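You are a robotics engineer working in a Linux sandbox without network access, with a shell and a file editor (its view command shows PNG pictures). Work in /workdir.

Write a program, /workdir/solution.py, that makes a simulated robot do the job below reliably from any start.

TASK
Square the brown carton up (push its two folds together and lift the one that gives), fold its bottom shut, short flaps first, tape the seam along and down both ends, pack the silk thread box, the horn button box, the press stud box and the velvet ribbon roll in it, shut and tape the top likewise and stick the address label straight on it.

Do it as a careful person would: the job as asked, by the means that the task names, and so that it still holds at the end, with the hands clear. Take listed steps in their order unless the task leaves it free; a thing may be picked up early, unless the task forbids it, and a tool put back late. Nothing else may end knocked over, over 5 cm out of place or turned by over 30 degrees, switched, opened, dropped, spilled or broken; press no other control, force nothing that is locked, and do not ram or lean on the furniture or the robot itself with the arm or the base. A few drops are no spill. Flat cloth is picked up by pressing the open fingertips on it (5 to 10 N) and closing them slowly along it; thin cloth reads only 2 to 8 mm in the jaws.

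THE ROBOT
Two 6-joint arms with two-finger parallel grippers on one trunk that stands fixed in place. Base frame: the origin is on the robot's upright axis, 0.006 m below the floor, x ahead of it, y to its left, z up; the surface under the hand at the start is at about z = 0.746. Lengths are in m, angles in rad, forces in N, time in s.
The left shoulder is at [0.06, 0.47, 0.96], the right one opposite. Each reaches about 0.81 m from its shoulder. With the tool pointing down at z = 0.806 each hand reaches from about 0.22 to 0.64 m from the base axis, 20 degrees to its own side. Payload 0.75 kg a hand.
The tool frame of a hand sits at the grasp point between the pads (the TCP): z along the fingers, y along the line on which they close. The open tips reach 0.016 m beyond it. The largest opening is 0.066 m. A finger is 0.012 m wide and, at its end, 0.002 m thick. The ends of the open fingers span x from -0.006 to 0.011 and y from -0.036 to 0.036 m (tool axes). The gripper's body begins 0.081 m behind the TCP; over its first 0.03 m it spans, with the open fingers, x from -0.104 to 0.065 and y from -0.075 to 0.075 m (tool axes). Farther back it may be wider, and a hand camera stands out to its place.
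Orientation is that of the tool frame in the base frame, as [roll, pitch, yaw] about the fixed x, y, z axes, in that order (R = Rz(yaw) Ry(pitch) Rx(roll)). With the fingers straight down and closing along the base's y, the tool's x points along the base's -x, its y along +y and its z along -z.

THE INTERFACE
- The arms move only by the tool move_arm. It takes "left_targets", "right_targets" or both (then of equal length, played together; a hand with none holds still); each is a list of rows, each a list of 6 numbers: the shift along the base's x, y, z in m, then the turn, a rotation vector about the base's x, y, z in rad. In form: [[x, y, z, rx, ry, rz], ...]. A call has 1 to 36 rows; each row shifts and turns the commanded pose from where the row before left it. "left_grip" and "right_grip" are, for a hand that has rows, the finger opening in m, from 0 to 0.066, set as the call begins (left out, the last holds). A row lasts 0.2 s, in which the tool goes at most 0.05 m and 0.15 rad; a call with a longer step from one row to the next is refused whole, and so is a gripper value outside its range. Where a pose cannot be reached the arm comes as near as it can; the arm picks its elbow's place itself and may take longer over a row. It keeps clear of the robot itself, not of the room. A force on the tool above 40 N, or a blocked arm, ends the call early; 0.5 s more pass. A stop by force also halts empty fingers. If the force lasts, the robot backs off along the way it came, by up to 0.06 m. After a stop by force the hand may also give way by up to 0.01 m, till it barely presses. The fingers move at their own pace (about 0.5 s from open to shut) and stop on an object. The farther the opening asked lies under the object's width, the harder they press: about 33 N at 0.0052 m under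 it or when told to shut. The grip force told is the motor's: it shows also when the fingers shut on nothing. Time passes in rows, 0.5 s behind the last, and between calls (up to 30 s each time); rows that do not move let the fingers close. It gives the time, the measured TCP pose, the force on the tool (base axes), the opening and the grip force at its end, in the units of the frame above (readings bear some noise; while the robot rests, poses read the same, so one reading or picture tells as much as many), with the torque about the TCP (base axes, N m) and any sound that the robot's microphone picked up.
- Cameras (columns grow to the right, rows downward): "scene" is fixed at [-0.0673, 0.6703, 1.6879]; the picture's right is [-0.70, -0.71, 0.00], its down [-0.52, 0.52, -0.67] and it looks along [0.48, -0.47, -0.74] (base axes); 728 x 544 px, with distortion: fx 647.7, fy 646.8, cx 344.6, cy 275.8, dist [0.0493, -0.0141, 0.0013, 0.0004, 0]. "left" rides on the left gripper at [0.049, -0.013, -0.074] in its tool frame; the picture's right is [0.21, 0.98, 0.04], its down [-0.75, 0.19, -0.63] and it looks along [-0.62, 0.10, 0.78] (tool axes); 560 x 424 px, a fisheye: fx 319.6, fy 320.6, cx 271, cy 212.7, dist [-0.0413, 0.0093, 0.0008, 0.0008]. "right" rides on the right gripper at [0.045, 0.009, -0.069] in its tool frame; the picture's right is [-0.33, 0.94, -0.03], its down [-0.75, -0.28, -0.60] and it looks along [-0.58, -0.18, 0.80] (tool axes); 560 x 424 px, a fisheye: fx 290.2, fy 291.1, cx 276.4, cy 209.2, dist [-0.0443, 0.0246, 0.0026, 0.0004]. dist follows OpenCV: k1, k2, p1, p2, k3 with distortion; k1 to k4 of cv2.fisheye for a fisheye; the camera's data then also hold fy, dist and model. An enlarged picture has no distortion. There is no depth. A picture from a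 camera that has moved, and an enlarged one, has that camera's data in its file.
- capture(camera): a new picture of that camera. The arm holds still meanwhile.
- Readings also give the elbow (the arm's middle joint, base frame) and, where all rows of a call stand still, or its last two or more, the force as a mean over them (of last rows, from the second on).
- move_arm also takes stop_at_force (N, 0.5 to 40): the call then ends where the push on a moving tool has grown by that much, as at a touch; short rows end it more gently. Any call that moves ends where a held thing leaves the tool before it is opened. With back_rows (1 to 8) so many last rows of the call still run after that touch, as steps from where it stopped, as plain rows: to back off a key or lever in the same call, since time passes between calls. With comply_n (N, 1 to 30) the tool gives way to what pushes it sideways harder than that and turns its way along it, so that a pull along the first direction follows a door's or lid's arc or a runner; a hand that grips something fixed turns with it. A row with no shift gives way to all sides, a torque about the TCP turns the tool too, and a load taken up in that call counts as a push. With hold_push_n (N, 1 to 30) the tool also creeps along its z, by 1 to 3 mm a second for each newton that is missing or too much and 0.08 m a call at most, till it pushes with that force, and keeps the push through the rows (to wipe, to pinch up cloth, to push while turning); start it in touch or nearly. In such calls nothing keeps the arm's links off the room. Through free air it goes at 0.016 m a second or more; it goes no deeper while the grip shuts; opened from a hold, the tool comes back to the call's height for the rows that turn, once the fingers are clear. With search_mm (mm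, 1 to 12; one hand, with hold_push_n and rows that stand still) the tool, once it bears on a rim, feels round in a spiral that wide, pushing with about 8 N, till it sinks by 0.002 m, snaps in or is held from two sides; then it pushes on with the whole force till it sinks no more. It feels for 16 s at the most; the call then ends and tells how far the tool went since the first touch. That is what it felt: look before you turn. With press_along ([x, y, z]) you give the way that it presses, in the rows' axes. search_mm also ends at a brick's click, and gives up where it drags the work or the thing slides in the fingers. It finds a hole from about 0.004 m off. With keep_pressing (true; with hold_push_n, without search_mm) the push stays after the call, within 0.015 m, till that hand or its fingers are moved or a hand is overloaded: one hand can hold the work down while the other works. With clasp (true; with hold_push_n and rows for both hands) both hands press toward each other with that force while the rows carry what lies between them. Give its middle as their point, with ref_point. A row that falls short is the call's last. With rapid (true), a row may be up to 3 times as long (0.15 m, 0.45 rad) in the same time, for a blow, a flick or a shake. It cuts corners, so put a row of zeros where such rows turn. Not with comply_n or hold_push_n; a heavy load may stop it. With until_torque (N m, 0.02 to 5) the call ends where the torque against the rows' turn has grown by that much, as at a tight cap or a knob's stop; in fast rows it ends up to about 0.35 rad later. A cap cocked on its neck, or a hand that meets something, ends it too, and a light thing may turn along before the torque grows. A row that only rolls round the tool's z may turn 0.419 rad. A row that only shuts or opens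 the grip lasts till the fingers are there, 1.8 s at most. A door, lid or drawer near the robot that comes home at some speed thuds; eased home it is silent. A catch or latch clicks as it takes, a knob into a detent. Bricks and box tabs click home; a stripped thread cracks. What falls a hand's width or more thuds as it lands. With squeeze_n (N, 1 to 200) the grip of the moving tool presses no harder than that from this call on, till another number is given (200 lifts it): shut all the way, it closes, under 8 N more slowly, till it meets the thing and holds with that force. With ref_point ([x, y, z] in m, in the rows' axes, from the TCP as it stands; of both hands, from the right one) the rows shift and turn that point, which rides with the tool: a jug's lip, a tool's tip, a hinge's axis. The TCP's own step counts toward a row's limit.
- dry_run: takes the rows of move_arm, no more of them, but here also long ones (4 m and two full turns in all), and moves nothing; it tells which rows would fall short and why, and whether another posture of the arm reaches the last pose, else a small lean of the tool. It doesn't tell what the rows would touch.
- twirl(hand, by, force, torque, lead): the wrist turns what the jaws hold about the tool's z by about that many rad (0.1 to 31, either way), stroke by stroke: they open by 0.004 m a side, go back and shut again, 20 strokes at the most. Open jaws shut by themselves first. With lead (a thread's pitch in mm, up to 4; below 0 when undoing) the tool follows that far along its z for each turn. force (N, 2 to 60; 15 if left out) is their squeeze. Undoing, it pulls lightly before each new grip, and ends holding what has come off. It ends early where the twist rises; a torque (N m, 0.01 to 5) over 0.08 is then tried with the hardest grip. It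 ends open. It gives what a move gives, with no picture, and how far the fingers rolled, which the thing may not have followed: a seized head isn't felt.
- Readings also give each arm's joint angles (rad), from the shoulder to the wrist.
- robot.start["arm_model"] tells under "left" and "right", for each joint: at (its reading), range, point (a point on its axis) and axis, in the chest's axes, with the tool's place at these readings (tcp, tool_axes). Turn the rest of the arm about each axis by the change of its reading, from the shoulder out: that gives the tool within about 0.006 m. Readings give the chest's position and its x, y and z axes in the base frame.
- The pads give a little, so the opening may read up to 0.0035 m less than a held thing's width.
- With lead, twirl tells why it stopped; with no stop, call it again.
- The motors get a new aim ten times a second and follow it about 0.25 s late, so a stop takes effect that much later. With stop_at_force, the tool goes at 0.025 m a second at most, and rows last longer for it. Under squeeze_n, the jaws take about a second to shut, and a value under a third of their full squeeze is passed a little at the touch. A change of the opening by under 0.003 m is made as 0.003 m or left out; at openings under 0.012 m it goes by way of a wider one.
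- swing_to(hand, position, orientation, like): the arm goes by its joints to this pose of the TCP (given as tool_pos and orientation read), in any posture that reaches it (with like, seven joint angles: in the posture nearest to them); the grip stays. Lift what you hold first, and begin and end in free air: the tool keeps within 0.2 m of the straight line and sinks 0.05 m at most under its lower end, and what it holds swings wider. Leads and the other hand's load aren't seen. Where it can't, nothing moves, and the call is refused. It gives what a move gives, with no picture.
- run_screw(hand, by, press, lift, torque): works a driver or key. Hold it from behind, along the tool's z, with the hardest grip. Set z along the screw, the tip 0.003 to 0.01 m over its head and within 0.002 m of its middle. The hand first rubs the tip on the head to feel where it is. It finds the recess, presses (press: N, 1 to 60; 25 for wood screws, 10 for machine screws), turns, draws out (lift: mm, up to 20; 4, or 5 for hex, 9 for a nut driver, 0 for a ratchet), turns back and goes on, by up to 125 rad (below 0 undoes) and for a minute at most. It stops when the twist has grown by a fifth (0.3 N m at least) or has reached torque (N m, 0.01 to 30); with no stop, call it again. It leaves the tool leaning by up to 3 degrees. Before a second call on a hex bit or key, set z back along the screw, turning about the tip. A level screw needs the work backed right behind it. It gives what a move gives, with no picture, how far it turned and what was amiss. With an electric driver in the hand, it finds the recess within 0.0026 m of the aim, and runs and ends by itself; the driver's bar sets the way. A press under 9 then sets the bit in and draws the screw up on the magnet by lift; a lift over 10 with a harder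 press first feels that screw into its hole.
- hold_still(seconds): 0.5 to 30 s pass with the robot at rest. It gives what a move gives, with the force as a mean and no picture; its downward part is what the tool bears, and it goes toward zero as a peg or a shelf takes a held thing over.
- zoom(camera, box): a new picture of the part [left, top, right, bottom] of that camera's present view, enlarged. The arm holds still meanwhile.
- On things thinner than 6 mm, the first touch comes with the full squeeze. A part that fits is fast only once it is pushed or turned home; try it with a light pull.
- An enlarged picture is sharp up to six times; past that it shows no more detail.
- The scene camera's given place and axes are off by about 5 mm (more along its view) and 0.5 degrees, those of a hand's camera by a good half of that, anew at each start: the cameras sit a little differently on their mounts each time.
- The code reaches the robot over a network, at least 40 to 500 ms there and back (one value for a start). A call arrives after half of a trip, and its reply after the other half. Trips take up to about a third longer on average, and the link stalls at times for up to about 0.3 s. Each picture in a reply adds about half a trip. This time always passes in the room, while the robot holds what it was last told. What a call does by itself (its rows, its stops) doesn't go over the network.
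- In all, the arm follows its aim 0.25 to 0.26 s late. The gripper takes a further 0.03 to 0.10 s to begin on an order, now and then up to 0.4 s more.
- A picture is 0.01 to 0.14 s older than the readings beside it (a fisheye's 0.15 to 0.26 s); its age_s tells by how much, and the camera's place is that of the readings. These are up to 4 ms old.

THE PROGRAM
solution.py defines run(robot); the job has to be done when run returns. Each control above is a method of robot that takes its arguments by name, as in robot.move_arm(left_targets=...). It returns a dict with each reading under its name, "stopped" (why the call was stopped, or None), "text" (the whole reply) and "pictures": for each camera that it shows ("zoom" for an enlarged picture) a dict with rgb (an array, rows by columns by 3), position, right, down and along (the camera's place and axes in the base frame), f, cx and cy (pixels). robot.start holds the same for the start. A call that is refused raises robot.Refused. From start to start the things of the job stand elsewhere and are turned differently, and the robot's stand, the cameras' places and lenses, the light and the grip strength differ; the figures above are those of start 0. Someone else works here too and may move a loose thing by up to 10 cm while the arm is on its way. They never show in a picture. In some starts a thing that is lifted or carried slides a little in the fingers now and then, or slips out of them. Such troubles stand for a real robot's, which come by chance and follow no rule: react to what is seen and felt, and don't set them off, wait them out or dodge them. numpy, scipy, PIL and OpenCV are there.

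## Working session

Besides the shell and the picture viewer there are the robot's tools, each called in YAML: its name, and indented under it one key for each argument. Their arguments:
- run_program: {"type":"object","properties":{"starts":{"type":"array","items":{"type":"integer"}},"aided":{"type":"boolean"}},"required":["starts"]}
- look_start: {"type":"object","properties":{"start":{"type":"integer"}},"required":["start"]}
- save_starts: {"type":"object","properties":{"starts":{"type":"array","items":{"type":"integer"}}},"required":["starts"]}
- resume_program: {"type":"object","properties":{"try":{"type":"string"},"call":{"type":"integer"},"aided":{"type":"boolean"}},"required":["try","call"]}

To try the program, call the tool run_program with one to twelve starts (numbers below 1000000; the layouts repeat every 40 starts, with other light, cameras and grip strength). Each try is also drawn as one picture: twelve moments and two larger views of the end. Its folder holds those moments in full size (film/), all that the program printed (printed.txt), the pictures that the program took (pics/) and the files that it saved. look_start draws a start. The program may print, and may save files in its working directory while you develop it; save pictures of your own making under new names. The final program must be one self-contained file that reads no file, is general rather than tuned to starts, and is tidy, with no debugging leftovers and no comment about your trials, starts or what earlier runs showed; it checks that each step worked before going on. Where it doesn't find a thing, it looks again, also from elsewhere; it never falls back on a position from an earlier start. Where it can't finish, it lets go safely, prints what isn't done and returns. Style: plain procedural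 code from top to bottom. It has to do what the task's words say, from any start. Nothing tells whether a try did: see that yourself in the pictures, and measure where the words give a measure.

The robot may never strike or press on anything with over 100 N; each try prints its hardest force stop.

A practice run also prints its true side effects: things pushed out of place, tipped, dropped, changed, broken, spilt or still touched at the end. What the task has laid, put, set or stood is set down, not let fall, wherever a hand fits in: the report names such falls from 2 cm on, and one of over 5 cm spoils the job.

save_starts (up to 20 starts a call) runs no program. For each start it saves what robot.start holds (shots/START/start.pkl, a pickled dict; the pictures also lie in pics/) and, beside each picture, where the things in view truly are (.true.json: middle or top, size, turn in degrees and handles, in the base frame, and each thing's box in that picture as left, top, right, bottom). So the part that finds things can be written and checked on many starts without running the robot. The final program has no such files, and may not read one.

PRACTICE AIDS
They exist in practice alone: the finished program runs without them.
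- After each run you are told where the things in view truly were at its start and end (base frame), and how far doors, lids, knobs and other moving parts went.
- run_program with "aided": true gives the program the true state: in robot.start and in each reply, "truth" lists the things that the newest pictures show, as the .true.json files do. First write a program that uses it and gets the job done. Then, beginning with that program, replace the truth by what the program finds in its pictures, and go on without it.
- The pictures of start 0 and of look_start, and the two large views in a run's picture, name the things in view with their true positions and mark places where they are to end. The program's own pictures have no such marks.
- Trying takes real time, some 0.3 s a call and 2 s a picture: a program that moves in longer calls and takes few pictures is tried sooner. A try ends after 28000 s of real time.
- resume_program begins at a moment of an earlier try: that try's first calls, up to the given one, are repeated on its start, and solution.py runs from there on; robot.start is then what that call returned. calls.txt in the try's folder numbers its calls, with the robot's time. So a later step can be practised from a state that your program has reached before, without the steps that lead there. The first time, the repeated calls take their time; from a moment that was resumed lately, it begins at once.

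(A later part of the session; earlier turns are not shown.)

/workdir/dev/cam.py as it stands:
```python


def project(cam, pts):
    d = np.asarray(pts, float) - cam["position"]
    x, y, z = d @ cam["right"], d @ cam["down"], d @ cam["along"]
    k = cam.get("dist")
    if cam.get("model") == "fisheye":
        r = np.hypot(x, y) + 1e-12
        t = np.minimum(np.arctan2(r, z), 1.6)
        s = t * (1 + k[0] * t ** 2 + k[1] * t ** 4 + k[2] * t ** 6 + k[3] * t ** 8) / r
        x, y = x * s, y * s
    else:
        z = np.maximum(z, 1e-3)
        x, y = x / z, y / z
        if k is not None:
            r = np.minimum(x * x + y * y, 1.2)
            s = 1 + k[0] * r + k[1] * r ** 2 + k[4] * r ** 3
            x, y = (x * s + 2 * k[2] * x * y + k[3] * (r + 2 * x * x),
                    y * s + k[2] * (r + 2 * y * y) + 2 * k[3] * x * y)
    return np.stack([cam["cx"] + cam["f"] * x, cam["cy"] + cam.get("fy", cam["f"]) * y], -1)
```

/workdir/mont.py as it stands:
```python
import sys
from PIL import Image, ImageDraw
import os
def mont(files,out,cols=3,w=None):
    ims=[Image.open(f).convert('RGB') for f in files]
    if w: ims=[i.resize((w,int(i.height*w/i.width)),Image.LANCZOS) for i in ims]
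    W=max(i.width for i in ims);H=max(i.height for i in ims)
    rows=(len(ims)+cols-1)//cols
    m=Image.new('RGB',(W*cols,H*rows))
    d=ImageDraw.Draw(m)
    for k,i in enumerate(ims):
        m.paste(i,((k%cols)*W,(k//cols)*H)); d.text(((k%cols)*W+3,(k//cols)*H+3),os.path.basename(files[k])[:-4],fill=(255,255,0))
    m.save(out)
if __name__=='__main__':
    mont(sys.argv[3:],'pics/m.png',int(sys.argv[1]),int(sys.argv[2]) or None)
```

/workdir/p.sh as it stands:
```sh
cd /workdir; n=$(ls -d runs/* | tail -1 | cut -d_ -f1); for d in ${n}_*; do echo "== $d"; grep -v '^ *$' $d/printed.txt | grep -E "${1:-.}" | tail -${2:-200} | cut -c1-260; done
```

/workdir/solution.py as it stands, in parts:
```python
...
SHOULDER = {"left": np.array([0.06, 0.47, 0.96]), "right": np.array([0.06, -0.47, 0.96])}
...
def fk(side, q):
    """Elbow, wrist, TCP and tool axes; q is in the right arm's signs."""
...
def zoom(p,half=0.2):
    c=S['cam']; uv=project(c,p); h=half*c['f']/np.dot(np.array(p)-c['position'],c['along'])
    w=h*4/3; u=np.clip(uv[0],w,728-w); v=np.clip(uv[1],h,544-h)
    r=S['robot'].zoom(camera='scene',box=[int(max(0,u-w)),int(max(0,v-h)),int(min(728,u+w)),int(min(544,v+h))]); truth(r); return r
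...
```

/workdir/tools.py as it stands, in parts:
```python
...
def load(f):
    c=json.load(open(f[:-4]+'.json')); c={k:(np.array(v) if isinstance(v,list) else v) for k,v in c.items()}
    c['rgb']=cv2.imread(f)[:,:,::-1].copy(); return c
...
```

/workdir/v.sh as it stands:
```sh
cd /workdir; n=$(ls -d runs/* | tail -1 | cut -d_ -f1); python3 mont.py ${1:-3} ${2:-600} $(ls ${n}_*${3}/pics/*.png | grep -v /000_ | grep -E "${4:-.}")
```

View /workdir/start0/pics/000_scene.png

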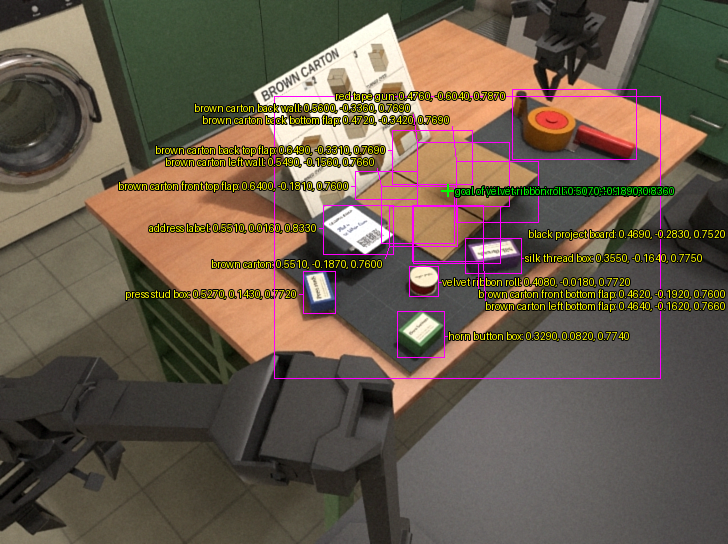

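View /workdir/runs/016_start7/film.png

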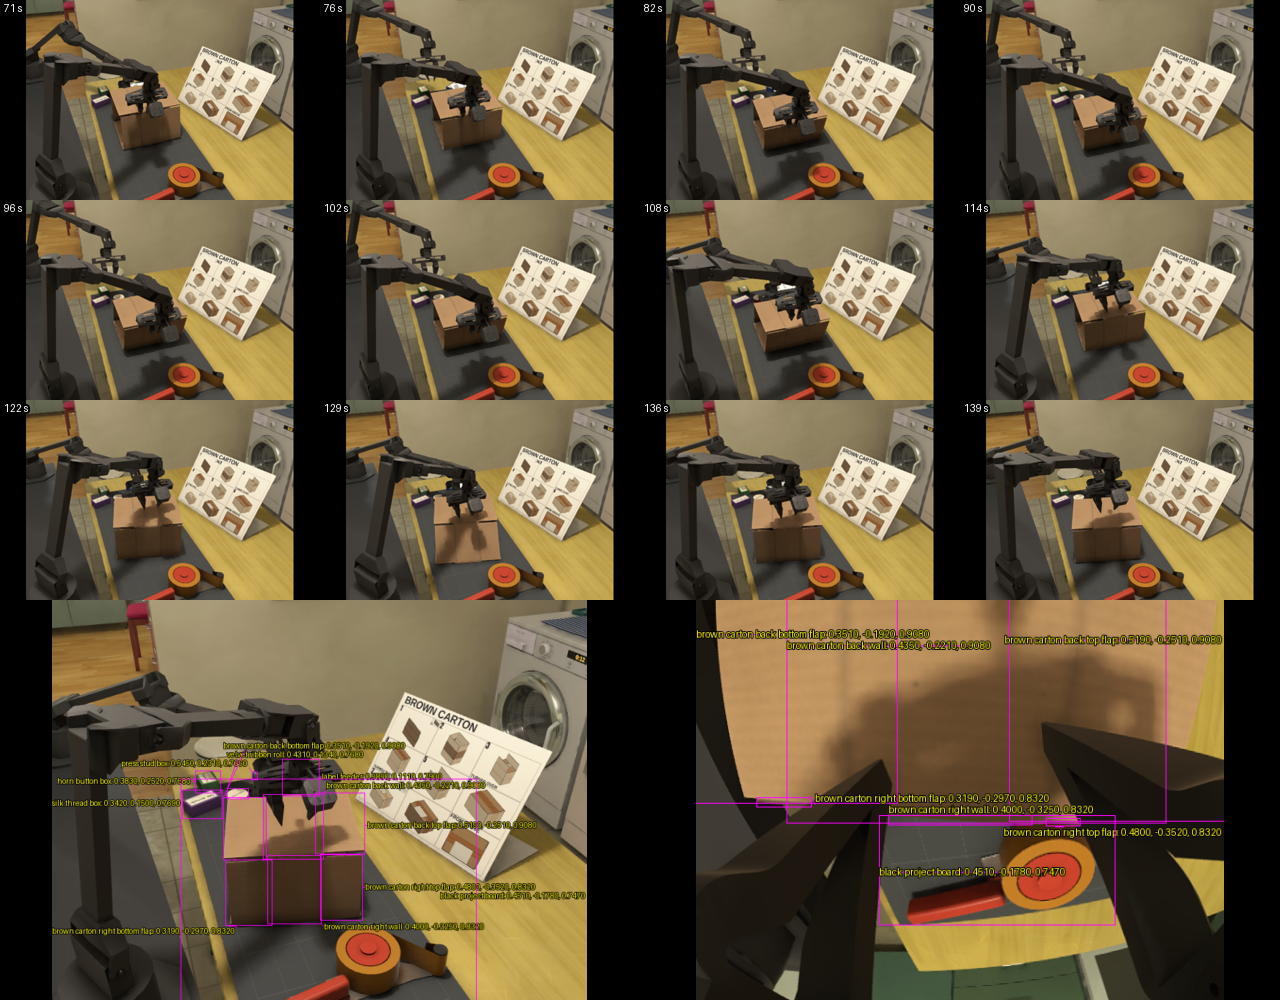

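```bash
cd /workdir && python3 -c "
import json
t=json.load(open('shots/7/pics/000_scene.true.json'))
for x in (t if isinstance(t,list) else t.get('things',t)): print({k:v for k,v in x.items() if k!='box'})
"; for r in 009_start7 010_start7 016_start7; do echo == $r; sed -n '/^def main/,$p' runs/$r/solution.py; done
```

```text
{'name': 'brown carton', 'centre': [0.463, -0.104, 0.755], 'size': [0.21, 0.101, 0.004], 'yaw': -96.0, 'tilt': 0, 'foot_top_z': [0.753, 0.756]}
{'name': 'silk thread box', 'centre': [0.341, 0.15, 0.769], 'size': [0.085, 0.045, 0.032], 'yaw': -164.0, 'tilt': 0, 'foot_top_z': [0.753, 0.785]}
{'name': 'brown carton inside', 'top': [0.418, -0.099, 0.831], 'size': [0.198, 0.138], 'yaw': -96.0}
{'name': 'horn button box', 'centre': [0.383, 0.252, 0.768], 'size': [0.06, 0.048, 0.03], 'yaw': 92.0, 'tilt': 0, 'foot_top_z': [0.753, 0.783]}
{'name': 'press stud box', 'centre': [0.545, 0.231, 0.766], 'size': [0.07, 0.042, 0.026], 'yaw': -151.0, 'tilt': 0, 'foot_top_z': [0.753, 0.779]}
{'name': 'velvet ribbon roll', 'centre': [0.431, 0.134, 0.768], 'size': [0.055, 0.055, 0.03], 'yaw': 23.0, 'tilt': 0, 'foot_top_z': [0.753, 0.783]}
{'name': 'address label', 'centre': [0.559, 0.113, 0.828], 'size': [0.076, 0.114, 0.0], 'yaw': -96.0, 'tilt': 0, 'foot_top_z': [0.827, 0.829]}
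{'name': 'brown carton left bottom flap', 'centre': [0.381, -0.066, 0.761], 'handles': [[0.349, -0.087, 0.762]], 'moves': 'turns', 'axis': [-0.1, -0.99, 0.03], 'pivot': [0.419, -0.069, 0.761], 'now': 0.0, 'shut_open': [90.0, 0.0]}
{'name': 'brown carton front bottom flap', 'centre': [0.374, -0.095, 0.755], 'handles': [[0.348, -0.059, 0.755]], 'moves': 'turns', 'axis': [0.1, 1.0, 0.0], 'pivot': [0.412, -0.099, 0.755], 'now': 0.0, 'shut_open': [90.0, 0.0]}
{'name': 'brown carton left wall', 'centre': [0.465, -0.074, 0.761], 'moves': 'turns', 'axis': [-1.0, 0.1, 0.0], 'pivot': [0.458, -0.148, 0.762], 'now': 2.0, 'shut_open': [90.0, 0.0]}
{'name': 'brown carton back bottom flap', 'centre': [0.36, -0.244, 0.764], 'handles': [[0.327, -0.275, 0.764]], 'moves': 'turns', 'axis': [-0.1, -1.0, 0.0], 'pivot': [0.398, -0.248, 0.764], 'now': 0.0, 'shut_open': [90.0, 0.0]}
{'name': 'black project board', 'centre': [0.45, -0.178, 0.747], 'size': [0.86, 0.36, 0.012], 'yaw': -96.0, 'tilt': 0, 'foot_top_z': [0.741, 0.753]}
{'name': 'brown carton right bottom flap', 'centre': [0.361, -0.275, 0.757], 'handles': [[0.333, -0.248, 0.757]], 'moves': 'turns', 'axis': [0.1, 0.99, -0.03], 'pivot': [0.399, -0.278, 0.757], 'now': -0.0, 'shut_open': [90.0, 0.0]}
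{'name': 'brown carton back wall', 'centre': [0.448, -0.253, 0.764], 'moves': 'turns', 'axis': [-1.0, 0.1, 0.0], 'pivot': [0.438, -0.357, 0.762], 'now': 178.0, 'shut_open': [90.0, 0.0]}
{'name': 'brown carton right wall', 'centre': [0.445, -0.283, 0.757], 'moves': 'turns', 'axis': [-1.0, 0.1, 0.0], 'pivot': [0.452, -0.208, 0.756], 'now': 2.0, 'shut_open': [90.0, 0.0]}
{'name': 'brown carton left top flap', 'centre': [0.55, -0.082, 0.761], 'handles': [[0.58, -0.085, 0.761]], 'moves': 'turns', 'axis': [0.1, 0.99, -0.03], 'pivot': [0.512, -0.078, 0.761], 'now': 0.0, 'shut_open': [90.0, 0.0]}
== 009_start7
def main(robot):
    o,C=flat(); v=variant([2,9,7,10])
    tl=lambda a:[0,np.sin(a*D),-np.cos(a*D)]
    h=0; F=30; x=-0.025
    if v==0: mL,mR,wl,wr,oL,oR=frame(tl(-20),-Y),frame(tl(0),-Y),0.02,0.02,0.006,-0.006
    if v==1: mL,mR,wl,wr,oL,oR=frame(tl(-30),-X),frame(tl(0),-Y),0,0.02,0.004,-0.006; x=-0.035
    if v==2: mL,mR,wl,wr,oL,oR=frame(tl(-20),-Y),frame(tl(22),Y),0.02,0.02,0.006,-0.006; h=0.005
    if v==3: mL,mR,wl,wr,oL,oR=frame(tl(-20),-Y),frame(tl(0),-Y),0.02,0.02,0.006,-0.006; F=9
    mL=C@mL;mR=C@mR
    pl=o+C@[x,oL+0.006,0]; pr=o+C@[x,-0.36+oR-0.008,0]
    print(clear(*tip(pl,mL),wl),clear(*tip(pr,mR),wr))
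    path({'left':[tip(pl+Z*0.1,mL)],'right':[tip(pr+Z*0.1,mR)]},left_grip=wl,right_grip=wr)
    fine('left',*tip(pl+Z*0.016,mL)); fine('right',*tip(pr+Z*0.016,mR))
    for s in('left','right'):
        touch(s); p=pose(s)[0]; go(s,S[s][0]+Z*0.005)
    if h:
        for i in range(12):
            if pose(s)[0][2]>p[2]+h-0.001: break
            go(s,S[s][0]+Z*0.002)
    for i in range(18):
        r=path({'right':[(S['right'][0]+C@Y*0.003,None)],'left':[(S['left'][0]-C@[0.001,0.002,0],None)]}); truth()
        if r['right_contact_force'][1]<-F: break
    cap('left'); cap('right')
    for i in range(8):
        r=go('right',S['right'][0]+C@([0,0,0.004] if v<3 else [0,0.0013*i,0.02])); truth()
    zoom(o-Y*0.18,0.22)
== 010_start7
def main(robot):
    C=rot(Z*-5*D)
    th=3.3; p0=S['right'][0].copy(); l0=S['left'][0].copy()
    for a in (6,9,12,16,20,25,30,40,50,60,70,80,90,95):
        k=min(1,max(0,(a-9)/16))
        d=C@[0,0.15*(np.cos(th*D)-np.cos(a*D))-0.022*k,0.15*(np.sin(a*D)-np.sin(th*D))+0.008]
        r=path({'right':[(p0+d,None)],'left':[(l0+k*np.array([0.012,0.02,0]),None)]}); truth()
        if a in(20,60): zoom([0.46,-0.12,0.8],0.22)
    zoom([0.46,-0.12,0.8],0.22); cap('right'); cap('left')
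    for i in range(4):
        go('right',S['right'][0]-Y*0.012); truth()
    r=robot.hold_still(seconds=5); truth(r)
    zoom([0.46,-0.12,0.8],0.22)
== 016_start7
def main(robot):
    o,C=lying()
    m=S['left'][1]; go('right',S['right'][0]+Z*0.07)
    path({'left':[tip(o+C@[-0.03,0.14,0.02],m),tip(o+C@[-0.01,0.11,0.008],m),tip(o+C@[0,0.05,0.008],m),tip(o+C@[-0.03,0.12,0.04],m),tip(o+C@[-0.1,0.3,0.25],m)]},step=0.02); truth()
    o,C=lying(); m=C@frame(tl(10),Y)
    arc=lambda a,dz=0:tip(o+C@[0,-0.085-0.15*np.cos(a*D),0.007+0.15*np.sin(a*D)+dz],m)
    a=wall()
    path({'right':[(S['right'][0]+Z*0.04,None),arc(a,0.03)]},right_grip=0.05)
    for top in (140,155):
        a=wall(); path({'right':[arc(a,0.03),arc(a+5,-0.012)]}); truth()
        for b in list(np.arange(a+15,top,15))+[top]:
            go('right',*arc(b,-0.012),step=0.012); truth()
        zoom(o,0.22)
        path({'right':[arc(b,0.02) for b in np.arange(top,80,-15)]}); truth()
        o,C=lying()
    zoom(o,0.22)
    go('right',S['right'][0]+Z*0.03)
```

```bash
cd /workdir && cat > /tmp/a.py <<'E'
exec(open('/workdir/tools.py').read())
L=[]
for s in (1,6,9): L+=[(s,)+tuple(x) for x in pickle.load(open(f'runs/020_start{s}/log.pkl','rb'))]
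for j in range(6):
    A=[];b=[];G=[]
    for st,s,qc,q,d,n,F,T in L:
        if n==0 or abs(q-qc).max()>0.08: continue
        e,w,p,m=fk(s,q); r=np.linalg.norm((w-SHOULDER[s])[:2])-0.45
        A.append([1,r,np.sign(d[j]),r*np.sign(d[j])]); b.append((qc-q)[j]*1000); G.append((st,s))
    A=np.array(A);b=np.array(b);x=np.linalg.lstsq(A,b,rcond=None)[0]
    print(j,x.round(1),np.std(b-A@x).round(1),[tuple(np.linalg.lstsq(A[k][:,[0,2]],b[k],rcond=None)[0].round(0).astype(int).tolist()) for g in sorted(set(G)) for k in [np.array([h==g for h in G])]])
r=pickle.load(open('shots/7/start.pkl','rb')); print(r.keys()); print({k:v for k,v in r['pictures']['left'].items() if k!='rgb'})
E
python3 /tmp/a.py; tail -5 runs/019_start7/calls.txt | cut -c1-300; sed -n '/^def main/,$p' runs/007_start2/solution.py;  sed -n '/^def main/,$p' runs/005_start2/solution.py
```

```text
0 [-0.1 -0.7  3.4 -1.7] 2.4 [(-1, 3), (0, 3), (1, 4), (1, 4), (0, 4), (-1, 3)]
1 [-24.1 -61.7  20.8  35. ] 3.6 [(-24, 21), (-20, 18), (-23, 21), (-20, 17), (-24, 21), (-22, 19)]
2 [-6.3 -4.5  9.4  9.9] 4.8 [(-7, 8), (-6, 9), (-8, 10), (-7, 9), (-5, 9), (-4, 9)]
3 [ 0.2  1.8  4.1 -0.1] 4.8 [(-1, 4), (1, 5), (0, 4), (2, 4), (-1, 3), (2, 5)]
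4 [-0.4  2.7  5.5  4.9] 4.2 [(-1, 5), (0, 5), (0, 6), (0, 5), (-2, 6), (-1, 5)]
5 [ 0.3 -0.1  3.9 -7.5] 4.5 [(-1, 4), (1, 5), (0, 4), (1, 4), (0, 4), (0, 4)]
dict_keys(['stopped', 'text', 'time', 'left_tool_pos', 'left_orientation', 'left_contact_force', 'left_wrist_torque', 'left_grip_width', 'left_grasp_force', 'left_joint angles', 'left_elbow', 'right_tool_pos', 'right_orientation', 'right_contact_force', 'right_wrist_torque', 'right_grip_width', 'right_grasp_force', 'right_joint angles', 'right_elbow', 'chest position', 'chest axes', 'pictures', 'arm_model'])
{'position': array([0.2717, 0.1325, 1.0837]), 'right': array([-0.2534,  0.966 ,  0.0521]), 'down': array([0.7448, 0.1604, 0.6477]), 'along': array([ 0.6173,  0.2029, -0.7601]), 'f': 310.2, 'cx': 275.8, 'cy': 213.2, 'fy': 311.1, 'dist': array([-0.0154, -0.0086, -0.0016, -0.0008]), 'model': 'fisheye', 'age_s': 0.217}
125 348.1 s hold_still
126 378.9 s hold_still
127 380.6 s move_arm
128 411.5 s hold_still
129 411.9 s zoom
```

```bash
cd /workdir && mkdir -p src && cat > src/1_arm.py <<'E'
import cv2
import numpy as np
from scipy import ndimage
from scipy.optimize import least_squares
from scipy.spatial.transform import Rotation

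X, Y, Z = np.eye(3)
DEG = np.pi / 180
SIDES = ("left", "right")
SHOULDER = {"left": np.array([0.06, 0.47, 0.96]), "right": np.array([0.06, -0.47, 0.96])}
MIRROR = {"left": np.array([-1, 1, 1, -1, 1, -1]), "right": np.ones(6)}
UPPER, BEND, FORE, HAND = 0.30585, 0.19595, 0.3, 0.1997
LOW = np.array([-3.0, -1.75, 0.36, -3.0, -1.8, -3.0])
HIGH = np.array([3.0, 1.21, 3.05, 3.0, 2.16, 3.0])
TIP = np.array([0.002, 0, 0.016])

S = {}


class Trouble(Exception):
    """A step can't be done, or didn't work."""


# ---------------------------------------------------------------- geometry

def unit(v):
    v = np.asarray(v, float)
    return v / np.linalg.norm(v)


def rot(v):
    return Rotation.from_rotvec(v).as_matrix()


def rotvec(m):
    return Rotation.from_matrix(m).as_rotvec()


def frame(z, x):
    """Tool axes with the fingers along z and the camera's side toward x."""
    z = unit(z)
    x = unit(x - np.dot(x, z) * z)
    return np.column_stack([x, np.cross(z, x), z])


def lean(tilt, heading=90):
    """The direction that is tilt degrees from straight down, toward a heading."""
    t, h = tilt * DEG, heading * DEG
    return np.array([np.sin(t) * np.cos(h), np.sin(t) * np.sin(h), -np.cos(t)])


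# ---------------------------------------------------------------- arms
# A pose is (place of the fingertips' middle, tool axes).

def forward(side, q):
    """Elbow, wrist, fingertips and tool axes at these joint angles."""
    base = rot(Z * q[0])
    elbow = SHOULDER[side] + base @ rot(Y * (q[1] + BEND)) @ Z * UPPER
    arm = base @ rot(Y * (q[1] + q[2]))
    wrist = elbow + arm @ Z * FORE
    m = arm @ rot(Z * q[3]) @ rot(Y * q[4]) @ rot(Z * q[5])
    return elbow, wrist, wrist + m @ (Z * HAND + TIP), m


def postures(side, p, m):
    """The joint angles within range that reach a pose."""
    w = p - m @ (Z * HAND + TIP) - SHOULDER[side]
    d = np.linalg.norm(w)
    c = (d * d - UPPER ** 2 - FORE ** 2) / (2 * UPPER * FORE)
    if abs(c) > 1:
        return []
    e = np.arccos(c)
    q0 = np.arctan2(w[1], w[0])
    q1 = np.arccos(w[2] / d) - np.arctan2(FORE * np.sin(e), UPPER + FORE * c) - BEND
    q2 = e + BEND
    n = (rot(Z * q0) @ rot(Y * (q1 + q2))).T @ m
    both = [np.array([q0, q1, q2, np.arctan2(s * n[1, 2], s * n[0, 2]), s * np.arccos(np.clip(n[2, 2], -1, 1)),
                      np.arctan2(s * n[2, 1], -s * n[2, 0])]) for s in (1, -1)]
    return [q for q in both if np.all(q >= LOW) and np.all(q <= HIGH)]


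def posture(side, p, m, near):
    found = postures(side, p, m)
    if not found:
        raise Trouble(f"the {side} hand can't reach {np.round(p, 3)}")
    return min(found, key=lambda q: np.abs(q - near).sum())


def joints(side):
    return np.delete(np.array(S["reply"][side + "_joint angles"], float), 2) * MIRROR[side]


def pose(side):
    """Where the hand is read to be."""
    m = Rotation.from_euler("xyz", S["reply"][side + "_orientation"]).as_matrix()
    return np.array(S["reply"][side + "_tool_pos"]) + m @ TIP, m


def aim(side):
    """Where the hand was last sent."""
    return S[side]["aim"]


def width(side):
    return S["reply"][side + "_grip_width"]


def reset_aim(side, at=None):
    """Take up the arm from a pose that was commanded as it is (or from where it stopped)."""
    at = at or pose(side)
    S[side].update(sent=at, aim=at, q=joints(side), drag=np.array([0, 1, 0.6, 0, 0, 0]), trim=np.zeros(6))


def lead(side, q, drag):
    """By how much the joints must be led to make up for their sag and friction."""
    r = np.linalg.norm((forward(side, q)[1] - SHOULDER[side])[:2]) - 0.45
    sag = np.array([0, 24 + 62 * r, 6.3, 0, 0, 0])
    friction = np.array([3.4, 20 + 35 * r, 9 + 10 * r, 4, 5, 4])
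    return (friction * drag - sag) / 1000


def step_between(a, b):
    return np.r_[(b[0] - b[1] @ TIP) - (a[0] - a[1] @ TIP), rotvec(b[1] @ a[1].T)]


def move(left=None, right=None, step=0.025, turn=0.12, **options):
    """Take one hand or both through lists of poses. Tells whether the move ran to its end."""
    ways = {s: w for s, w in zip(SIDES, (left, right)) if w is not None}
    arms = {s: dict(S[s]) for s in ways}
    rows = {s: [] for s in ways}
    for goals in zip(*ways.values()):
        legs = {s: (*arms[s]["aim"], p - arms[s]["aim"][0], rotvec(m @ arms[s]["aim"][1].T))
                for s, (p, m) in zip(ways, goals)}
        n = max(max(np.linalg.norm(d) / step, np.linalg.norm(w) / turn) for _, _, d, w in legs.values())
        n = max(1, int(np.ceil(n)))
        for k in np.arange(1, n + 1) / n:
            steps = {}
            for s, (p, m, d, w) in legs.items():
                arm = arms[s]
                arm["aim"] = p + k * d, rot(k * w) @ m
                q = posture(s, *arm["aim"], arm["q"])
                arm["drag"] = np.clip(arm["drag"] + (q - arm["q"]) / 0.002, -1, 1)
                arm["trim"] = arm["trim"] * np.exp(-np.abs(q - arm["q"]).max() / 0.5)
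                led = q + lead(s, q, arm["drag"]) + arm["trim"]
                sent = forward(s, np.clip(led, LOW - 0.02, HIGH + 0.005))[2:]
                steps[s] = step_between(arm["sent"], sent)
                arm.update(q=q, sent=sent)
            parts = 1 + int(max(max(np.linalg.norm(v[:3]) / 0.049, np.linalg.norm(v[3:]) / 0.149)
                                for v in steps.values()))
            for s in ways:
                rows[s] += [(steps[s] / parts).tolist()] * parts
    for i in range(0, len(rows[s]), 36):
        S["reply"] = S["robot"].move_arm(**{s + "_targets": rows[s][i:i + 36] for s in ways}, **options)
        if S["reply"]["stopped"]:
            for s in ways:
                reset_aim(s)
            return False
    S.update(arms)
    return True


def go(side, p, m=None, **options):
    return move(**{side: [(p, aim(side)[1] if m is None else m)]}, **options)


def shift(side, by, **options):
    return go(side, aim(side)[0] + by, **options)


def grip(side, opening, **options):
    move(**{side: [aim(side)] * 3, side + "_grip": opening}, **options)
    return width(side)


def settle(*sides, within=0.0015):
    """In free air, take out what is left between the aim and the reading."""
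    for _ in range(3):
        off = [s for s in sides if np.linalg.norm(aim(s)[0] - pose(s)[0]) > within]
        if not off:
            return
        for s in off:
            arm = S[s]
            arm["trim"] = np.clip(arm["trim"] + arm["q"] - joints(s), -0.08, 0.08)
            arm["q"] = joints(s)
        move(**{s: [aim(s)] for s in off})


def swing(side, p, m, q=None):
    """Go by the joints, in free air."""
    q = posture(side, p, m, S[side]["q"]) if q is None else q
    S["reply"] = S["robot"].swing_to(hand=side, position=(p - m @ TIP).tolist(),
                                     orientation=Rotation.from_matrix(m).as_euler("xyz").tolist(),
                                     like=np.insert(q * MIRROR[side], 2, 0).tolist())
    reset_aim(side, None if S["reply"]["stopped"] else (p, m))


def wait(seconds):
    while seconds > 0:
        S["reply"] = S["robot"].hold_still(seconds=float(np.clip(seconds, 0.5, 30)))
        seconds -= 30
E
cat > dev/h.py <<'E'

import pickle, os, time, traceback
np.set_printoptions(precision=4,suppress=True,linewidth=200)
D=DEG
DOWN=np.diag([-1.,1,-1])
VERB=[1]
class Wrap:
    def __init__(s,r,n): s.r=r; s.n=n; s.Refused=r.Refused; s.start=r.start; s.f=open('state.pkl','wb'); s.last=None
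    def dump(s):
        if s.last and VERB[0]:
            r=S['reply']; k,kw=s.last; o=''
            for h in SIDES:
                if h+'_targets' in kw or kw.get('hand')==h:
                    a,b=pose(h); p,m=aim(h)
                    o+=f"{h[0].upper()}{(a*1000).round().astype(int)} e{((a-p)*1000).round().astype(int)} {np.degrees(np.linalg.norm(rotvec(b@m.T))):.0f}d F{np.round(r[h+'_contact_force']).astype(int)} g{r[h+'_grip_width']*1000:.1f} "
            if o: print(s.n,' '.join(o.split()),r['stopped'] or '','REACH' if 'out of reach' in r['text'] else '',*[f'{k}: {v}' for k,v in r.items() if not k.startswith(('left_','right_','chest')) and 'allow' not in k and 'stop' not in k and k not in('stopped','text','time','truth','pictures')],tline())
        s.last=None
        d={k:v for k,v in S.items() if k not in('robot','shots')}; d['reply']={k:v for k,v in d['reply'].items() if k not in('pictures','truth')}
        pickle.dump((s.n,d),s.f); s.f.flush()
    def __getattr__(s,k):
        def f(**kw):
            s.dump(); s.n+=1; r=getattr(s.r,k)(**kw); s.last=(k,kw); truth(r); return r
        return f
def truth(r):
    S.setdefault('T',{}).update({t['name']:t for t in r.get('truth',[])})
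def tline():
    o='| '; T=S['T']
    for n in sorted(T):
        t=T[n]
        if 'now' in t:
            if abs(t['now'])>2.5 and n[13:] not in('left wall','back wall'): o+=''.join(w[0] for w in n.split()[2:4]).upper()+f"={t['now']:.0f} "
        elif n in('brown carton','red tape gun')[:S.get('tn',1)]: o+=f"{n.split()[-1][0]}{[round(1000*v) for v in t.get('centre',t.get('top'))]} y{t.get('yaw'):.0f} t{t.get('tilt')} ".replace(', ',',')
    if o==S.get('tline'): return ''
    S['tline']=o
    return o
def say(*a):
    S['robot'].dump(); print('  ',*a,tline())
def run(robot):
    n=0; S['reply']=robot.start
    for s in SIDES: S[s]={}; reset_aim(s)
    if RESUME:
        n=int(RESUME[1]); f=open(f'/workdir/runs/{RESUME[0]}/state.pkl','rb')
        while True:
            i,d=pickle.load(f)
            if i==n: break
        if 'r' in d:
            for s in SIDES: p,m=d.pop(s); reset_aim(s,(p+m@TIP,m))
            d.pop('r')
        S.update(d); S['reply']=robot.start
    else: S['cam']={k:v for k,v in robot.start['pictures']['scene'].items() if k!='rgb'}
    S['robot']=Wrap(robot,n); truth(robot.start)
    try: main(S['robot'])
    except Exception: S['robot'].dump(); print(traceback.format_exc()[-900:])
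    finally: S['robot'].dump(); print('END',S['robot'].n,round(S['reply']['time'])); print(' '*3000)
def peek(p,half=0.2):
    c=S['cam']; uv=project(c,p); h=half*c['f']/np.dot(np.array(p)-c['position'],c['along'])
    w=h*4/3; u=np.clip(uv[0],w,728-w); v=np.clip(uv[1],h,544-h)
    return S['robot'].zoom(camera='scene',box=[int(max(0,u-w)),int(max(0,v-h)),int(min(728,u+w)),int(min(544,v+h))])
def cap(c='scene'): return S['robot'].capture(camera=c)
def variant(starts):
    b=np.array(S['T']['black project board']['centre'][:2])
    P={0:(.469,-.283),1:(.419,-.157),2:(.42,-.164),3:(.522,-.234),4:(.483,-.283),5:(.483,-.093),6:(.469,-.148),7:(.45,-.178),8:(.485,-.198),9:(.441,-.153),10:(.464,-.194),11:(.482,-.305),12:(.403,-.207),13:(.39,-.405),14:(.479,-.331),15:(.482,-.172),16:(.479,-.136),17:(.504,-.105),18:(.456,-.226),19:(.458,-.123)}
    return int(np.argmin([np.linalg.norm(b-P[s]) for s in starts]))
def wall(): return S['T']['brown carton right wall']['now']
def ang(n): return S['T'][f'brown carton {n} flap']['now']
def tboard():
    b=S['T']['black project board']; return np.array(b['centre'])+Z*0.006,rot(Z*(b['yaw']+90)*D)
def tcarton():
    """middle of the walls; axes: x front->back wall, y right->left wall, z toward the bottom flaps"""
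    c={k:np.array(S['T'][('brown carton '+k).strip()]['centre']) for k in('','back wall','left wall','right wall')}
    y=unit(c['left wall']-c['right wall']); x=c['back wall']-c['']; x=unit(x-y*(x@y))
    return sum(c.values())/4,np.column_stack([x,y,np.cross(x,y)])
E
cat > b.sh <<'E'
cd /workdir; (echo "RESUME='$1 $2'.split()"; cat src/*.py dev/cam.py dev/h.py dev/t.py) > solution.py
E
cat > dev/t.py <<'E'
def main(robot):
    cap(); c,K=tcarton(); say(c,K[:,1])
    y=K[:,1]; C=np.column_stack([np.cross(y,Z),y,Z])
    mL=lambda a:rot(y*0)@C@frame(lean(58,-75),Z)@rot(Z*-a*D)
    mR=lambda a:C@frame(lean(50,90),-Z)@rot(Z*a*D)
    for a in range(-180,181,45):
        print(a,[q.round(1) for q in postures('left',c+y*0.108,mL(a))],[q.round(1) for q in postures('right',c-y*0.108,mR(a))])
    print(joints('left'),joints('right'),pose('left')[0],pose('right')[0])
E
cat > /tmp/a.py <<'E'
RESUME=[]
for f in ('src/1_arm.py','dev/cam.py','dev/h.py','dev/t.py'): exec(open('/workdir/'+f).read())
f=open('/workdir/runs/017_start7/state.pkl','rb')
while True:
    i,d=pickle.load(f)
    if i==103: break
S.update(d); S['reply']=d['r']
cap=lambda:0
say=print
main(None)
E
python3 /tmp/a.py
```

```text
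[ 0.4347 -0.2238  0.8317] [0.3274 0.9449 0.    ]
-180 [array([-0.8,  1.2,  0.7, -1. ,  0.8,  1.4]), array([-0.8,  1.2,  0.7,  2.1, -0.8, -1.7])] [array([-0. ,  0.3,  2.4,  1.4,  0.8,  0.7]), array([-0. ,  0.3,  2.4, -1.7, -0.8, -2.5])]
-135 [array([-0.8,  1.2,  0.6, -1. ,  0.9,  0.6]), array([-0.8,  1.2,  0.6,  2.1, -0.9, -2.5])] [array([-0. ,  0.3,  2.4,  1.4,  0.8,  1.5]), array([-0. ,  0.3,  2.4, -1.7, -0.8, -1.7])]
-90 [array([-0.8,  1.2,  0.6, -1. ,  0.9, -0.2]), array([-0.8,  1.2,  0.6,  2.1, -0.9,  3. ])] [array([-0. ,  0.3,  2.4,  1.4,  0.8,  2.2]), array([-0. ,  0.3,  2.4, -1.7, -0.8, -0.9])]
-45 [array([-0.8,  1.2,  0.7, -1.1,  0.8, -0.9]), array([-0.8,  1.2,  0.7,  2.1, -0.8,  2.2])] [array([-0. ,  0.3,  2.4, -1.7, -0.8, -0.1])]
0 [array([-0.8,  1.2,  0.7, -1.1,  0.8, -1.7]), array([-0.8,  1.2,  0.7,  2.1, -0.8,  1.4])] [array([-0. ,  0.3,  2.4,  1.4,  0.8, -2.5]), array([-0. ,  0.3,  2.4, -1.7, -0.8,  0.7])]
45 [array([-0.8,  1.2,  0.7, -1.1,  0.8, -2.5]), array([-0.8,  1.2,  0.7,  2.1, -0.8,  0.7])] [array([-0. ,  0.3,  2.3,  1.4,  0.8, -1.7]), array([-0. ,  0.3,  2.3, -1.7, -0.8,  1.5])]
90 [array([-0.8,  1.2,  0.7,  2.1, -0.8, -0.1])] [array([-0. ,  0.3,  2.3,  1.4,  0.8, -0.9]), array([-0. ,  0.3,  2.3, -1.7, -0.8,  2.3])]
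135 [array([-0.8,  1.2,  0.7, -1.1,  0.8,  2.2]), array([-0.8,  1.2,  0.7,  2.1, -0.8, -0.9])] [array([-0. ,  0.3,  2.4,  1.4,  0.8, -0.1])]
180 [array([-0.8,  1.2,  0.7, -1. ,  0.8,  1.4]), array([-0.8,  1.2,  0.7,  2.1, -0.8, -1.7])] [array([-0. ,  0.3,  2.4,  1.4,  0.8,  0.7]), array([-0. ,  0.3,  2.4, -1.7, -0.8, -2.5])]
[-0.99   0.843  0.878 -0.007  0.482  0.002] [ 0.363 -0.002  1.74   0.169  1.328  1.988] [ 0.462  -0.143   0.9413] [ 0.3949 -0.3033  0.9982]
```

```bash
cd /workdir && cat > dev/t.py <<'E'
def main(robot):
    cap(); c,K=tcarton(); say(c,K[:,1])
    y=K[:,1]; C=np.column_stack([np.cross(y,Z),y,Z])
    L=lambda c,C,a,d:(c+C@Y*(0.1085+d),C@frame(lean(58,-75),-Z)@rot(Z*-(a-45)*D))
    R=lambda c,C,a,d:(c-C@Y*(0.1085+d),C@frame(lean(55,90),-Z)@rot(Z*a*D))
    shift('left',[0,0.06,0.06],left_grip=0); shift('right',[0,-0.03,0.05],right_grip=0)
    for s,f in(('left',L),('right',R)):
        p,m=f(c+Z*0.17,C,0,0.04); swing(s,p,m,max(postures(s,p,m),key=lambda q:q[4]))
    both=lambda *w,**k:move([L(*x) for x in w],[R(*x) for x in w],**k)
    both((c+Z*0.05,C,0,0.03),(c,C,0,0.025)); settle('left','right')
    both((c,C,0,0.0),step=0.006)
    both((c,C,0,-0.005),step=0.006)
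    both((c,C,0,-0.010),step=0.006); peek(c,0.25)
    both((c+Z*0.03,C,0,-0.010),step=0.01)
    c2=np.array([0.42,-0.14,c[2]+0.09]); C2=np.eye(3)
    both((c+Z*0.09,C,0,-0.010),(c2,C2,0,-0.01),step=0.01,turn=0.05)
    for a in (30,60,90): both((c2,C2,a,-0.01),turn=0.08); k=tcarton()[1]; say(np.degrees(rotvec(k)).round())
    peek(c2,0.25)
E
sh b.sh 017_start7 103
```

```text
(no output)
```

resume_program:
  try: "017_start7"
  call: 103
  aided: true

```text
start 7: the program ran to its end; ended at 176 s after 16 calls; force stops 0; side effects: none; picture: runs/021_start7/film.png
truly, at the start (base frame, m): brown carton middle [0.463, -0.104, 0.755], turned -96.0 degrees; silk thread box middle [0.341, 0.15, 0.769], turned -164.0 degrees; brown carton inside top [0.418, -0.099, 0.831], turned -96.0 degrees; horn button box middle [0.383, 0.252, 0.768], turned 92.0 degrees; press stud box middle [0.545, 0.231, 0.766], turned -151.0 degrees; velvet ribbon roll middle [0.431, 0.134, 0.768], turned 23.0 degrees; address label middle [0.559, 0.113, 0.828], turned -96.0 degrees; brown carton left bottom flap middle [0.381, -0.066, 0.761], turned to 0.0 degrees (shut 90.0, open 0.0); brown carton front bottom flap middle [0.374, -0.095, 0.755], turned to 0.0 degrees (shut 90.0, open 0.0); brown carton left wall middle [0.465, -0.074, 0.761], turned to 2.0 degrees (shut 90.0, open 0.0); brown carton back bottom flap middle [0.36, -0.244, 0.764], turned to 0.0 degrees (shut 90.0, open 0.0); black project board middle [0.45, -0.178, 0.747], turned -96.0 degrees; brown carton right bottom flap middle [0.361, -0.275, 0.757], turned to -0.0 degrees (shut 90.0, open 0.0); brown carton back wall middle [0.448, -0.253, 0.764], turned to 178.0 degrees (shut 90.0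, open 0.0); brown carton right wall middle [0.445, -0.283, 0.757], turned to 2.0 degrees (shut 90.0, open 0.0); brown carton left top flap middle [0.55, -0.082, 0.761], turned to 0.0 degrees (shut 90.0, open 0.0)
truly, at the end (base frame, m): brown carton middle [0.459, -0.177, 0.755], turned -112.0 degrees; silk thread box middle [0.342, 0.15, 0.769], turned -164.0 degrees; horn button box middle [0.383, 0.252, 0.768], turned 92.0 degrees; press stud box middle [0.545, 0.231, 0.766], turned -151.0 degrees; velvet ribbon roll middle [0.431, 0.134, 0.768], turned 23.0 degrees; address label middle [0.558, 0.116, 0.828], turned -98.0 degrees; brown carton back wall middle [0.445, -0.212, 0.904], turned to 104.5 degrees (shut 90.0, open 0.0); brown carton back bottom flap middle [0.362, -0.179, 0.904], turned to 0.0 degrees (shut 90.0, open 0.0); brown carton right wall middle [0.412, -0.294, 0.829], turned to 75.5 degrees (shut 90.0, open 0.0); brown carton left bottom flap middle [0.413, -0.064, 0.83], turned to 0.0 degrees (shut 90.0, open 0.0); brown carton back top flap middle [0.527, -0.245, 0.904], turned to 0.0 degrees (shut 90.0, open 0.0); brown carton right bottom flap middle [0.333, -0.262, 0.829], turned to -0.0 degrees (shut 90.0, open 0.0); brown carton left wall middle [0.491, -0.096, 0.83], turned to 75.5 degrees (shut 90.0, open 0.0); brown carton right top flap middle [0.49, -0.325, 0.829], turned to -0.0 degrees (shut 90.0, open 0.0); black project board middle [0.451, -0.178, 0.747], turned -96.0 degrees; brown carton front bottom flap middle [0.376, -0.144, 0.755], turned to 0.3 degrees (shut 90.0, open 0.0)
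truly, parts that move: brown carton left bottom flap turns from 90 (shut) to 0 (open) degrees: 0 at the start, 0 to 0 on the way, 0 at the end; brown carton front bottom flap turns from 90 (shut) to 0 (open) degrees: 0 at the start, 0 to 0.4 on the way, 0.3 at the end; brown carton left wall turns from 90 (shut) to 0 (open) degrees: 2 at the start, 2 to 91.8 on the way, 75.5 at the end; brown carton back bottom flap turns from 90 (shut) to 0 (open) degrees: 0 at the start, 0 to 0 on the way, 0 at the end; brown carton right bottom flap turns from 90 (shut) to 0 (open) degrees: -0 at the start, -0 to -0 on the way, -0 at the end; brown carton back wall turns from 90 (shut) to 0 (open) degrees: 178 at the start, 88.2 to 178 on the way, 104.5 at the end; brown carton right wall turns from 90 (shut) to 0 (open) degrees: 2 at the start, 2 to 91.8 on the way, 75.5 at the end; brown carton left top flap turns from 90 (shut) to 0 (open) degrees: 0 at the start, 0 to 0 on the way, 0 at the end
```

```bash
cd /workdir && sh p.sh; sh v.sh 2 600
```

```text
== runs/021_start7
   [ 0.4347 -0.2238  0.8317] [0.3274 0.9449 0.    ] | c[434,-226,755] y-109 t0 RW=92 
105 L[ 462 -88 1008] e[ 0 -3 50] 0d F[ 6 -10 0] g0.0   
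106 R[ 393 -337 1061] e[ 2 0 12] 2d F[ 0 0 -4] g0.0   
107 L[483 -83 990] e[ -1 1 -11] 2d F[-12 9 -2] g0.0   
108 R[ 386 -364 993] e[ 0 0 -8] 2d F[ 6 -2 -1] g0.0   
109 L[479 -97 832] e[1 0 1] 0d F[-9 10 4] g0.0 R[ 391 -351 832] e[ 0 -1 0] 0d F[ 0 -2 3] g0.0   
110 L[ 475 -117 830] e[ 4 4 -2] 1d F[-9 14 3] g0.0 R[ 400 -330 830] e[ 1 -4 -2] 1d F[-7 -5 2] g0.0   | c[435,-223,755] y-109 t0 RW=92 
111 L[ 481 -117 828] e[12 9 -3] 1d F[-8 17 3] g0.0 R[ 402 -327 830] e[ 1 -6 -2] 1d F[-9 -8 3] g0.0   | c[437,-220,755] y-111 t0 RW=92 
112 L[ 485 -116 827] e[18 15 -5] 2d F[-6 19 3] g0.0 R[ 404 -325 828] e[ 1 -8 -3] 1d F[-10 -11 2] g0.0   | c[439,-218,755] y-112 t0 RW=92 
114 L[ 487 -116 859] e[20 15 -3] 2d F[ 8 6 -4] g0.0 R[ 403 -324 857] e[ 0 -7 -5] 1d F[ -5 -10 -6] g0.0   | c[440,-218,755] y-112 t0 RW=91 
115 L[420 -41 919] e[ 0 0 -2] 0d F[ 8 -6 -4] g0.0 R[ 420 -239 922] e[ 0 -1 0] 0d F[-6 -2 1] g0.0   | c[459,-177,755] y-112 t0 RW=76 
116 L[419 -41 920] e[-1 0 -2] 1d F[-2 0 -3] g0.0 R[ 420 -238 922] e[0 0 1] 1d F[-7 -1 0] g0.0   
   [-17. -89. -17.] 
117 L[420 -42 924] e[ 0 -1 2] 0d F[-5 3 0] g0.0 R[ 420 -239 922] e[0 0 0] 1d F[-5 0 1] g0.0   
   [-17. -89. -17.] 
118 L[421 -42 925] e[ 1 -1 3] 1d F[-5 4 2] g0.0 R[ 421 -239 922] e[ 1 -1 1] 1d F[-3 0 1] g0.0   
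   [-17. -89. -17.] 
END 119 175
```

View /workdir/pics/m.png

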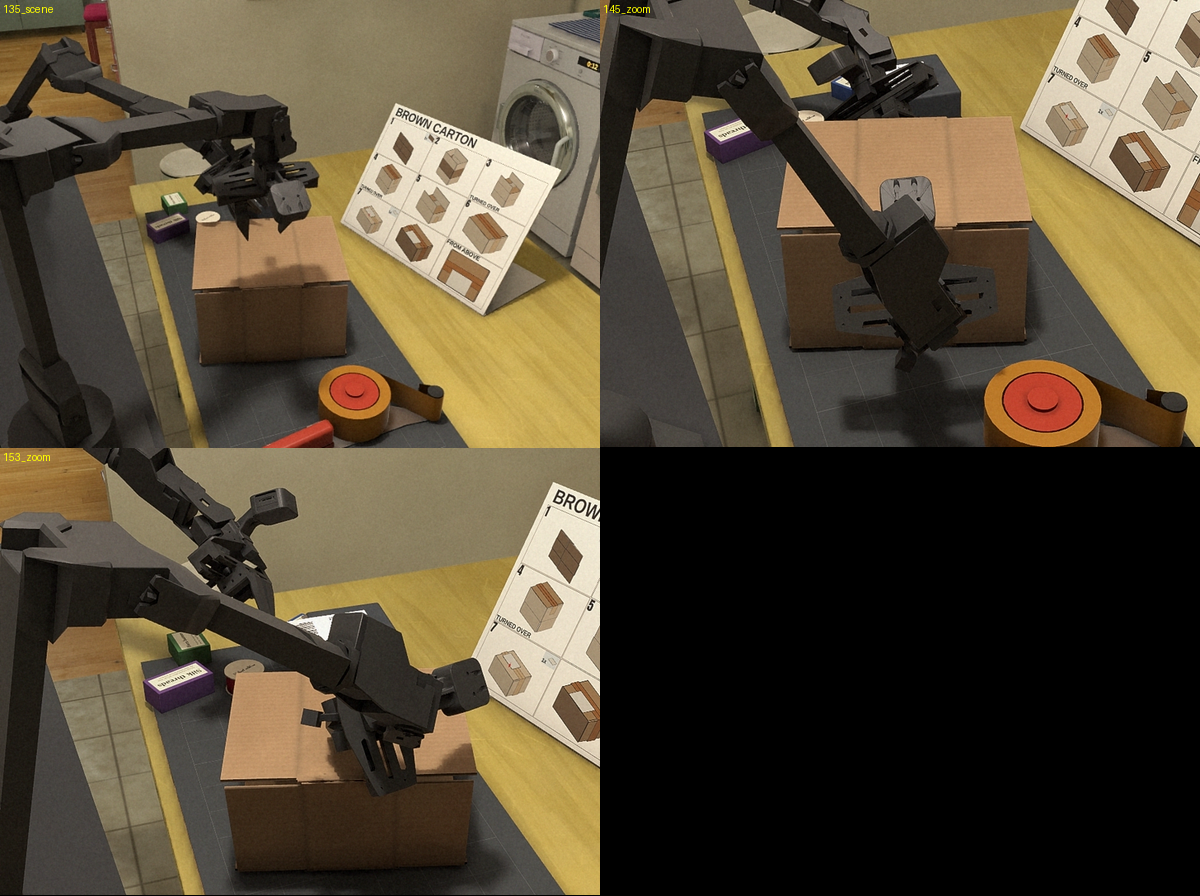

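```bash
cd /workdir && cat > dev/t.py <<'E'
def main(robot):
    c,K=tcarton(); y=K[:,1]
    cap('left'); cap('right')
    def both(d,i=0,**k): move([(aim('left')[0]+d-y*i,aim('left')[1])],[(aim('right')[0]+d+y*i,aim('right')[1])],**k)
    for i in range(3): both(Z*0.008,step=0.004)
    cap('left'); cap('right'); peek(c,0.25)
    both(Z*0,0.01,step=0.004)
    for i in range(3): both(Z*0.008,step=0.004)
    cap('left'); cap('right'); peek(c,0.25)
    wait(5); say()
E
sh b.sh 021_start7 113
```

```text
(no output)
```

resume_program:
  try: "021_start7"
  call: 113
  aided: true

```text
start 7: the program ran to its end; ended at 183 s after 16 calls; force stops 0; side effects: swap carton right is still touched; swap carton left is still touched; picture: runs/022_start7/film.png
truly, at the start (base frame, m): brown carton middle [0.463, -0.104, 0.755], turned -96.0 degrees; silk thread box middle [0.341, 0.15, 0.769], turned -164.0 degrees; brown carton inside top [0.418, -0.099, 0.831], turned -96.0 degrees; horn button box middle [0.383, 0.252, 0.768], turned 92.0 degrees; press stud box middle [0.545, 0.231, 0.766], turned -151.0 degrees; velvet ribbon roll middle [0.431, 0.134, 0.768], turned 23.0 degrees; address label middle [0.559, 0.113, 0.828], turned -96.0 degrees; brown carton left bottom flap middle [0.381, -0.066, 0.761], turned to 0.0 degrees (shut 90.0, open 0.0); brown carton front bottom flap middle [0.374, -0.095, 0.755], turned to 0.0 degrees (shut 90.0, open 0.0); brown carton left wall middle [0.465, -0.074, 0.761], turned to 2.0 degrees (shut 90.0, open 0.0); brown carton back bottom flap middle [0.36, -0.244, 0.764], turned to 0.0 degrees (shut 90.0, open 0.0); black project board middle [0.45, -0.178, 0.747], turned -96.0 degrees; brown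 carton right bottom flap middle [0.361, -0.275, 0.757], turned to -0.0 degrees (shut 90.0, open 0.0); brown carton back wall middle [0.448, -0.253, 0.764], turned to 178.0 degrees (shut 90.0, open 0.0); brown carton right wall middle [0.445, -0.283, 0.757], turned to 2.0 degrees (shut 90.0, open 0.0); brown carton left top flap middle [0.55, -0.082, 0.761], turned to 0.0 degrees (shut 90.0, open 0.0)
truly, at the end (base frame, m): brown carton middle [0.454, -0.188, 0.791], turned -111.0 degrees; silk thread box middle [0.342, 0.15, 0.769], turned -164.0 degrees; brown carton inside top [0.422, -0.147, 0.863], turned -111.0 degrees; horn button box middle [0.383, 0.252, 0.768], turned 92.0 degrees; press stud box middle [0.545, 0.231, 0.766], turned -151.0 degrees; velvet ribbon roll middle [0.431, 0.134, 0.768], turned 23.0 degrees; address label middle [0.558, 0.116, 0.828], turned -98.0 degrees; brown carton right wall middle [0.408, -0.308, 0.897], turned to 46.7 degrees (shut 90.0, open 0.0); brown carton left wall middle [0.48, -0.121, 0.826], turned to 46.7 degrees (shut 90.0, open 0.0); brown carton right bottom flap middle [0.329, -0.278, 0.897], turned to -0.0 degrees (shut 90.0, open 0.0); brown carton right top flap middle [0.487, -0.339, 0.897], turned to -0.0 degrees (shut 90.0, open 0.0); brown carton back wall middle [0.434, -0.242, 0.932], turned to 133.3 degrees (shut 90.0, open 0.0); brown carton left bottom flap middle [0.4, -0.091, 0.826], turned to 0.0 degrees (shut 90.0, open 0.0); brown carton left top flap middle [0.559, -0.151, 0.826], turned to 0.0 degrees (shut 90.0, open 0.0); brown carton back bottom flap middle [0.351, -0.21, 0.932], turned to 0.0 degrees (shut 90.0, open 0.0); brown carton back top flap middle [0.517, -0.273, 0.932],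 turned to 0.0 degrees (shut 90.0, open 0.0)
truly, parts that move: brown carton left bottom flap turns from 90 (shut) to 0 (open) degrees: 0 at the start, 0 to 0 on the way, 0 at the end; brown carton front bottom flap turns from 90 (shut) to 0 (open) degrees: 0 at the start, 0 to 0.4 on the way, 0.4 at the end; brown carton left wall turns from 90 (shut) to 0 (open) degrees: 2 at the start, 2 to 91.8 on the way, 46.7 at the end; brown carton back bottom flap turns from 90 (shut) to 0 (open) degrees: 0 at the start, 0 to 0 on the way, 0 at the end; brown carton right bottom flap turns from 90 (shut) to 0 (open) degrees: -0 at the start, -0 to -0 on the way, -0 at the end; brown carton back wall turns from 90 (shut) to 0 (open) degrees: 178 at the start, 88.2 to 178 on the way, 133.3 at the end; brown carton right wall turns from 90 (shut) to 0 (open) degrees: 2 at the start, 2 to 91.8 on the way, 46.7 at the end; brown carton left top flap turns from 90 (shut) to 0 (open) degrees: 0 at the start, 0 to 0 on the way, 0 at the end
```

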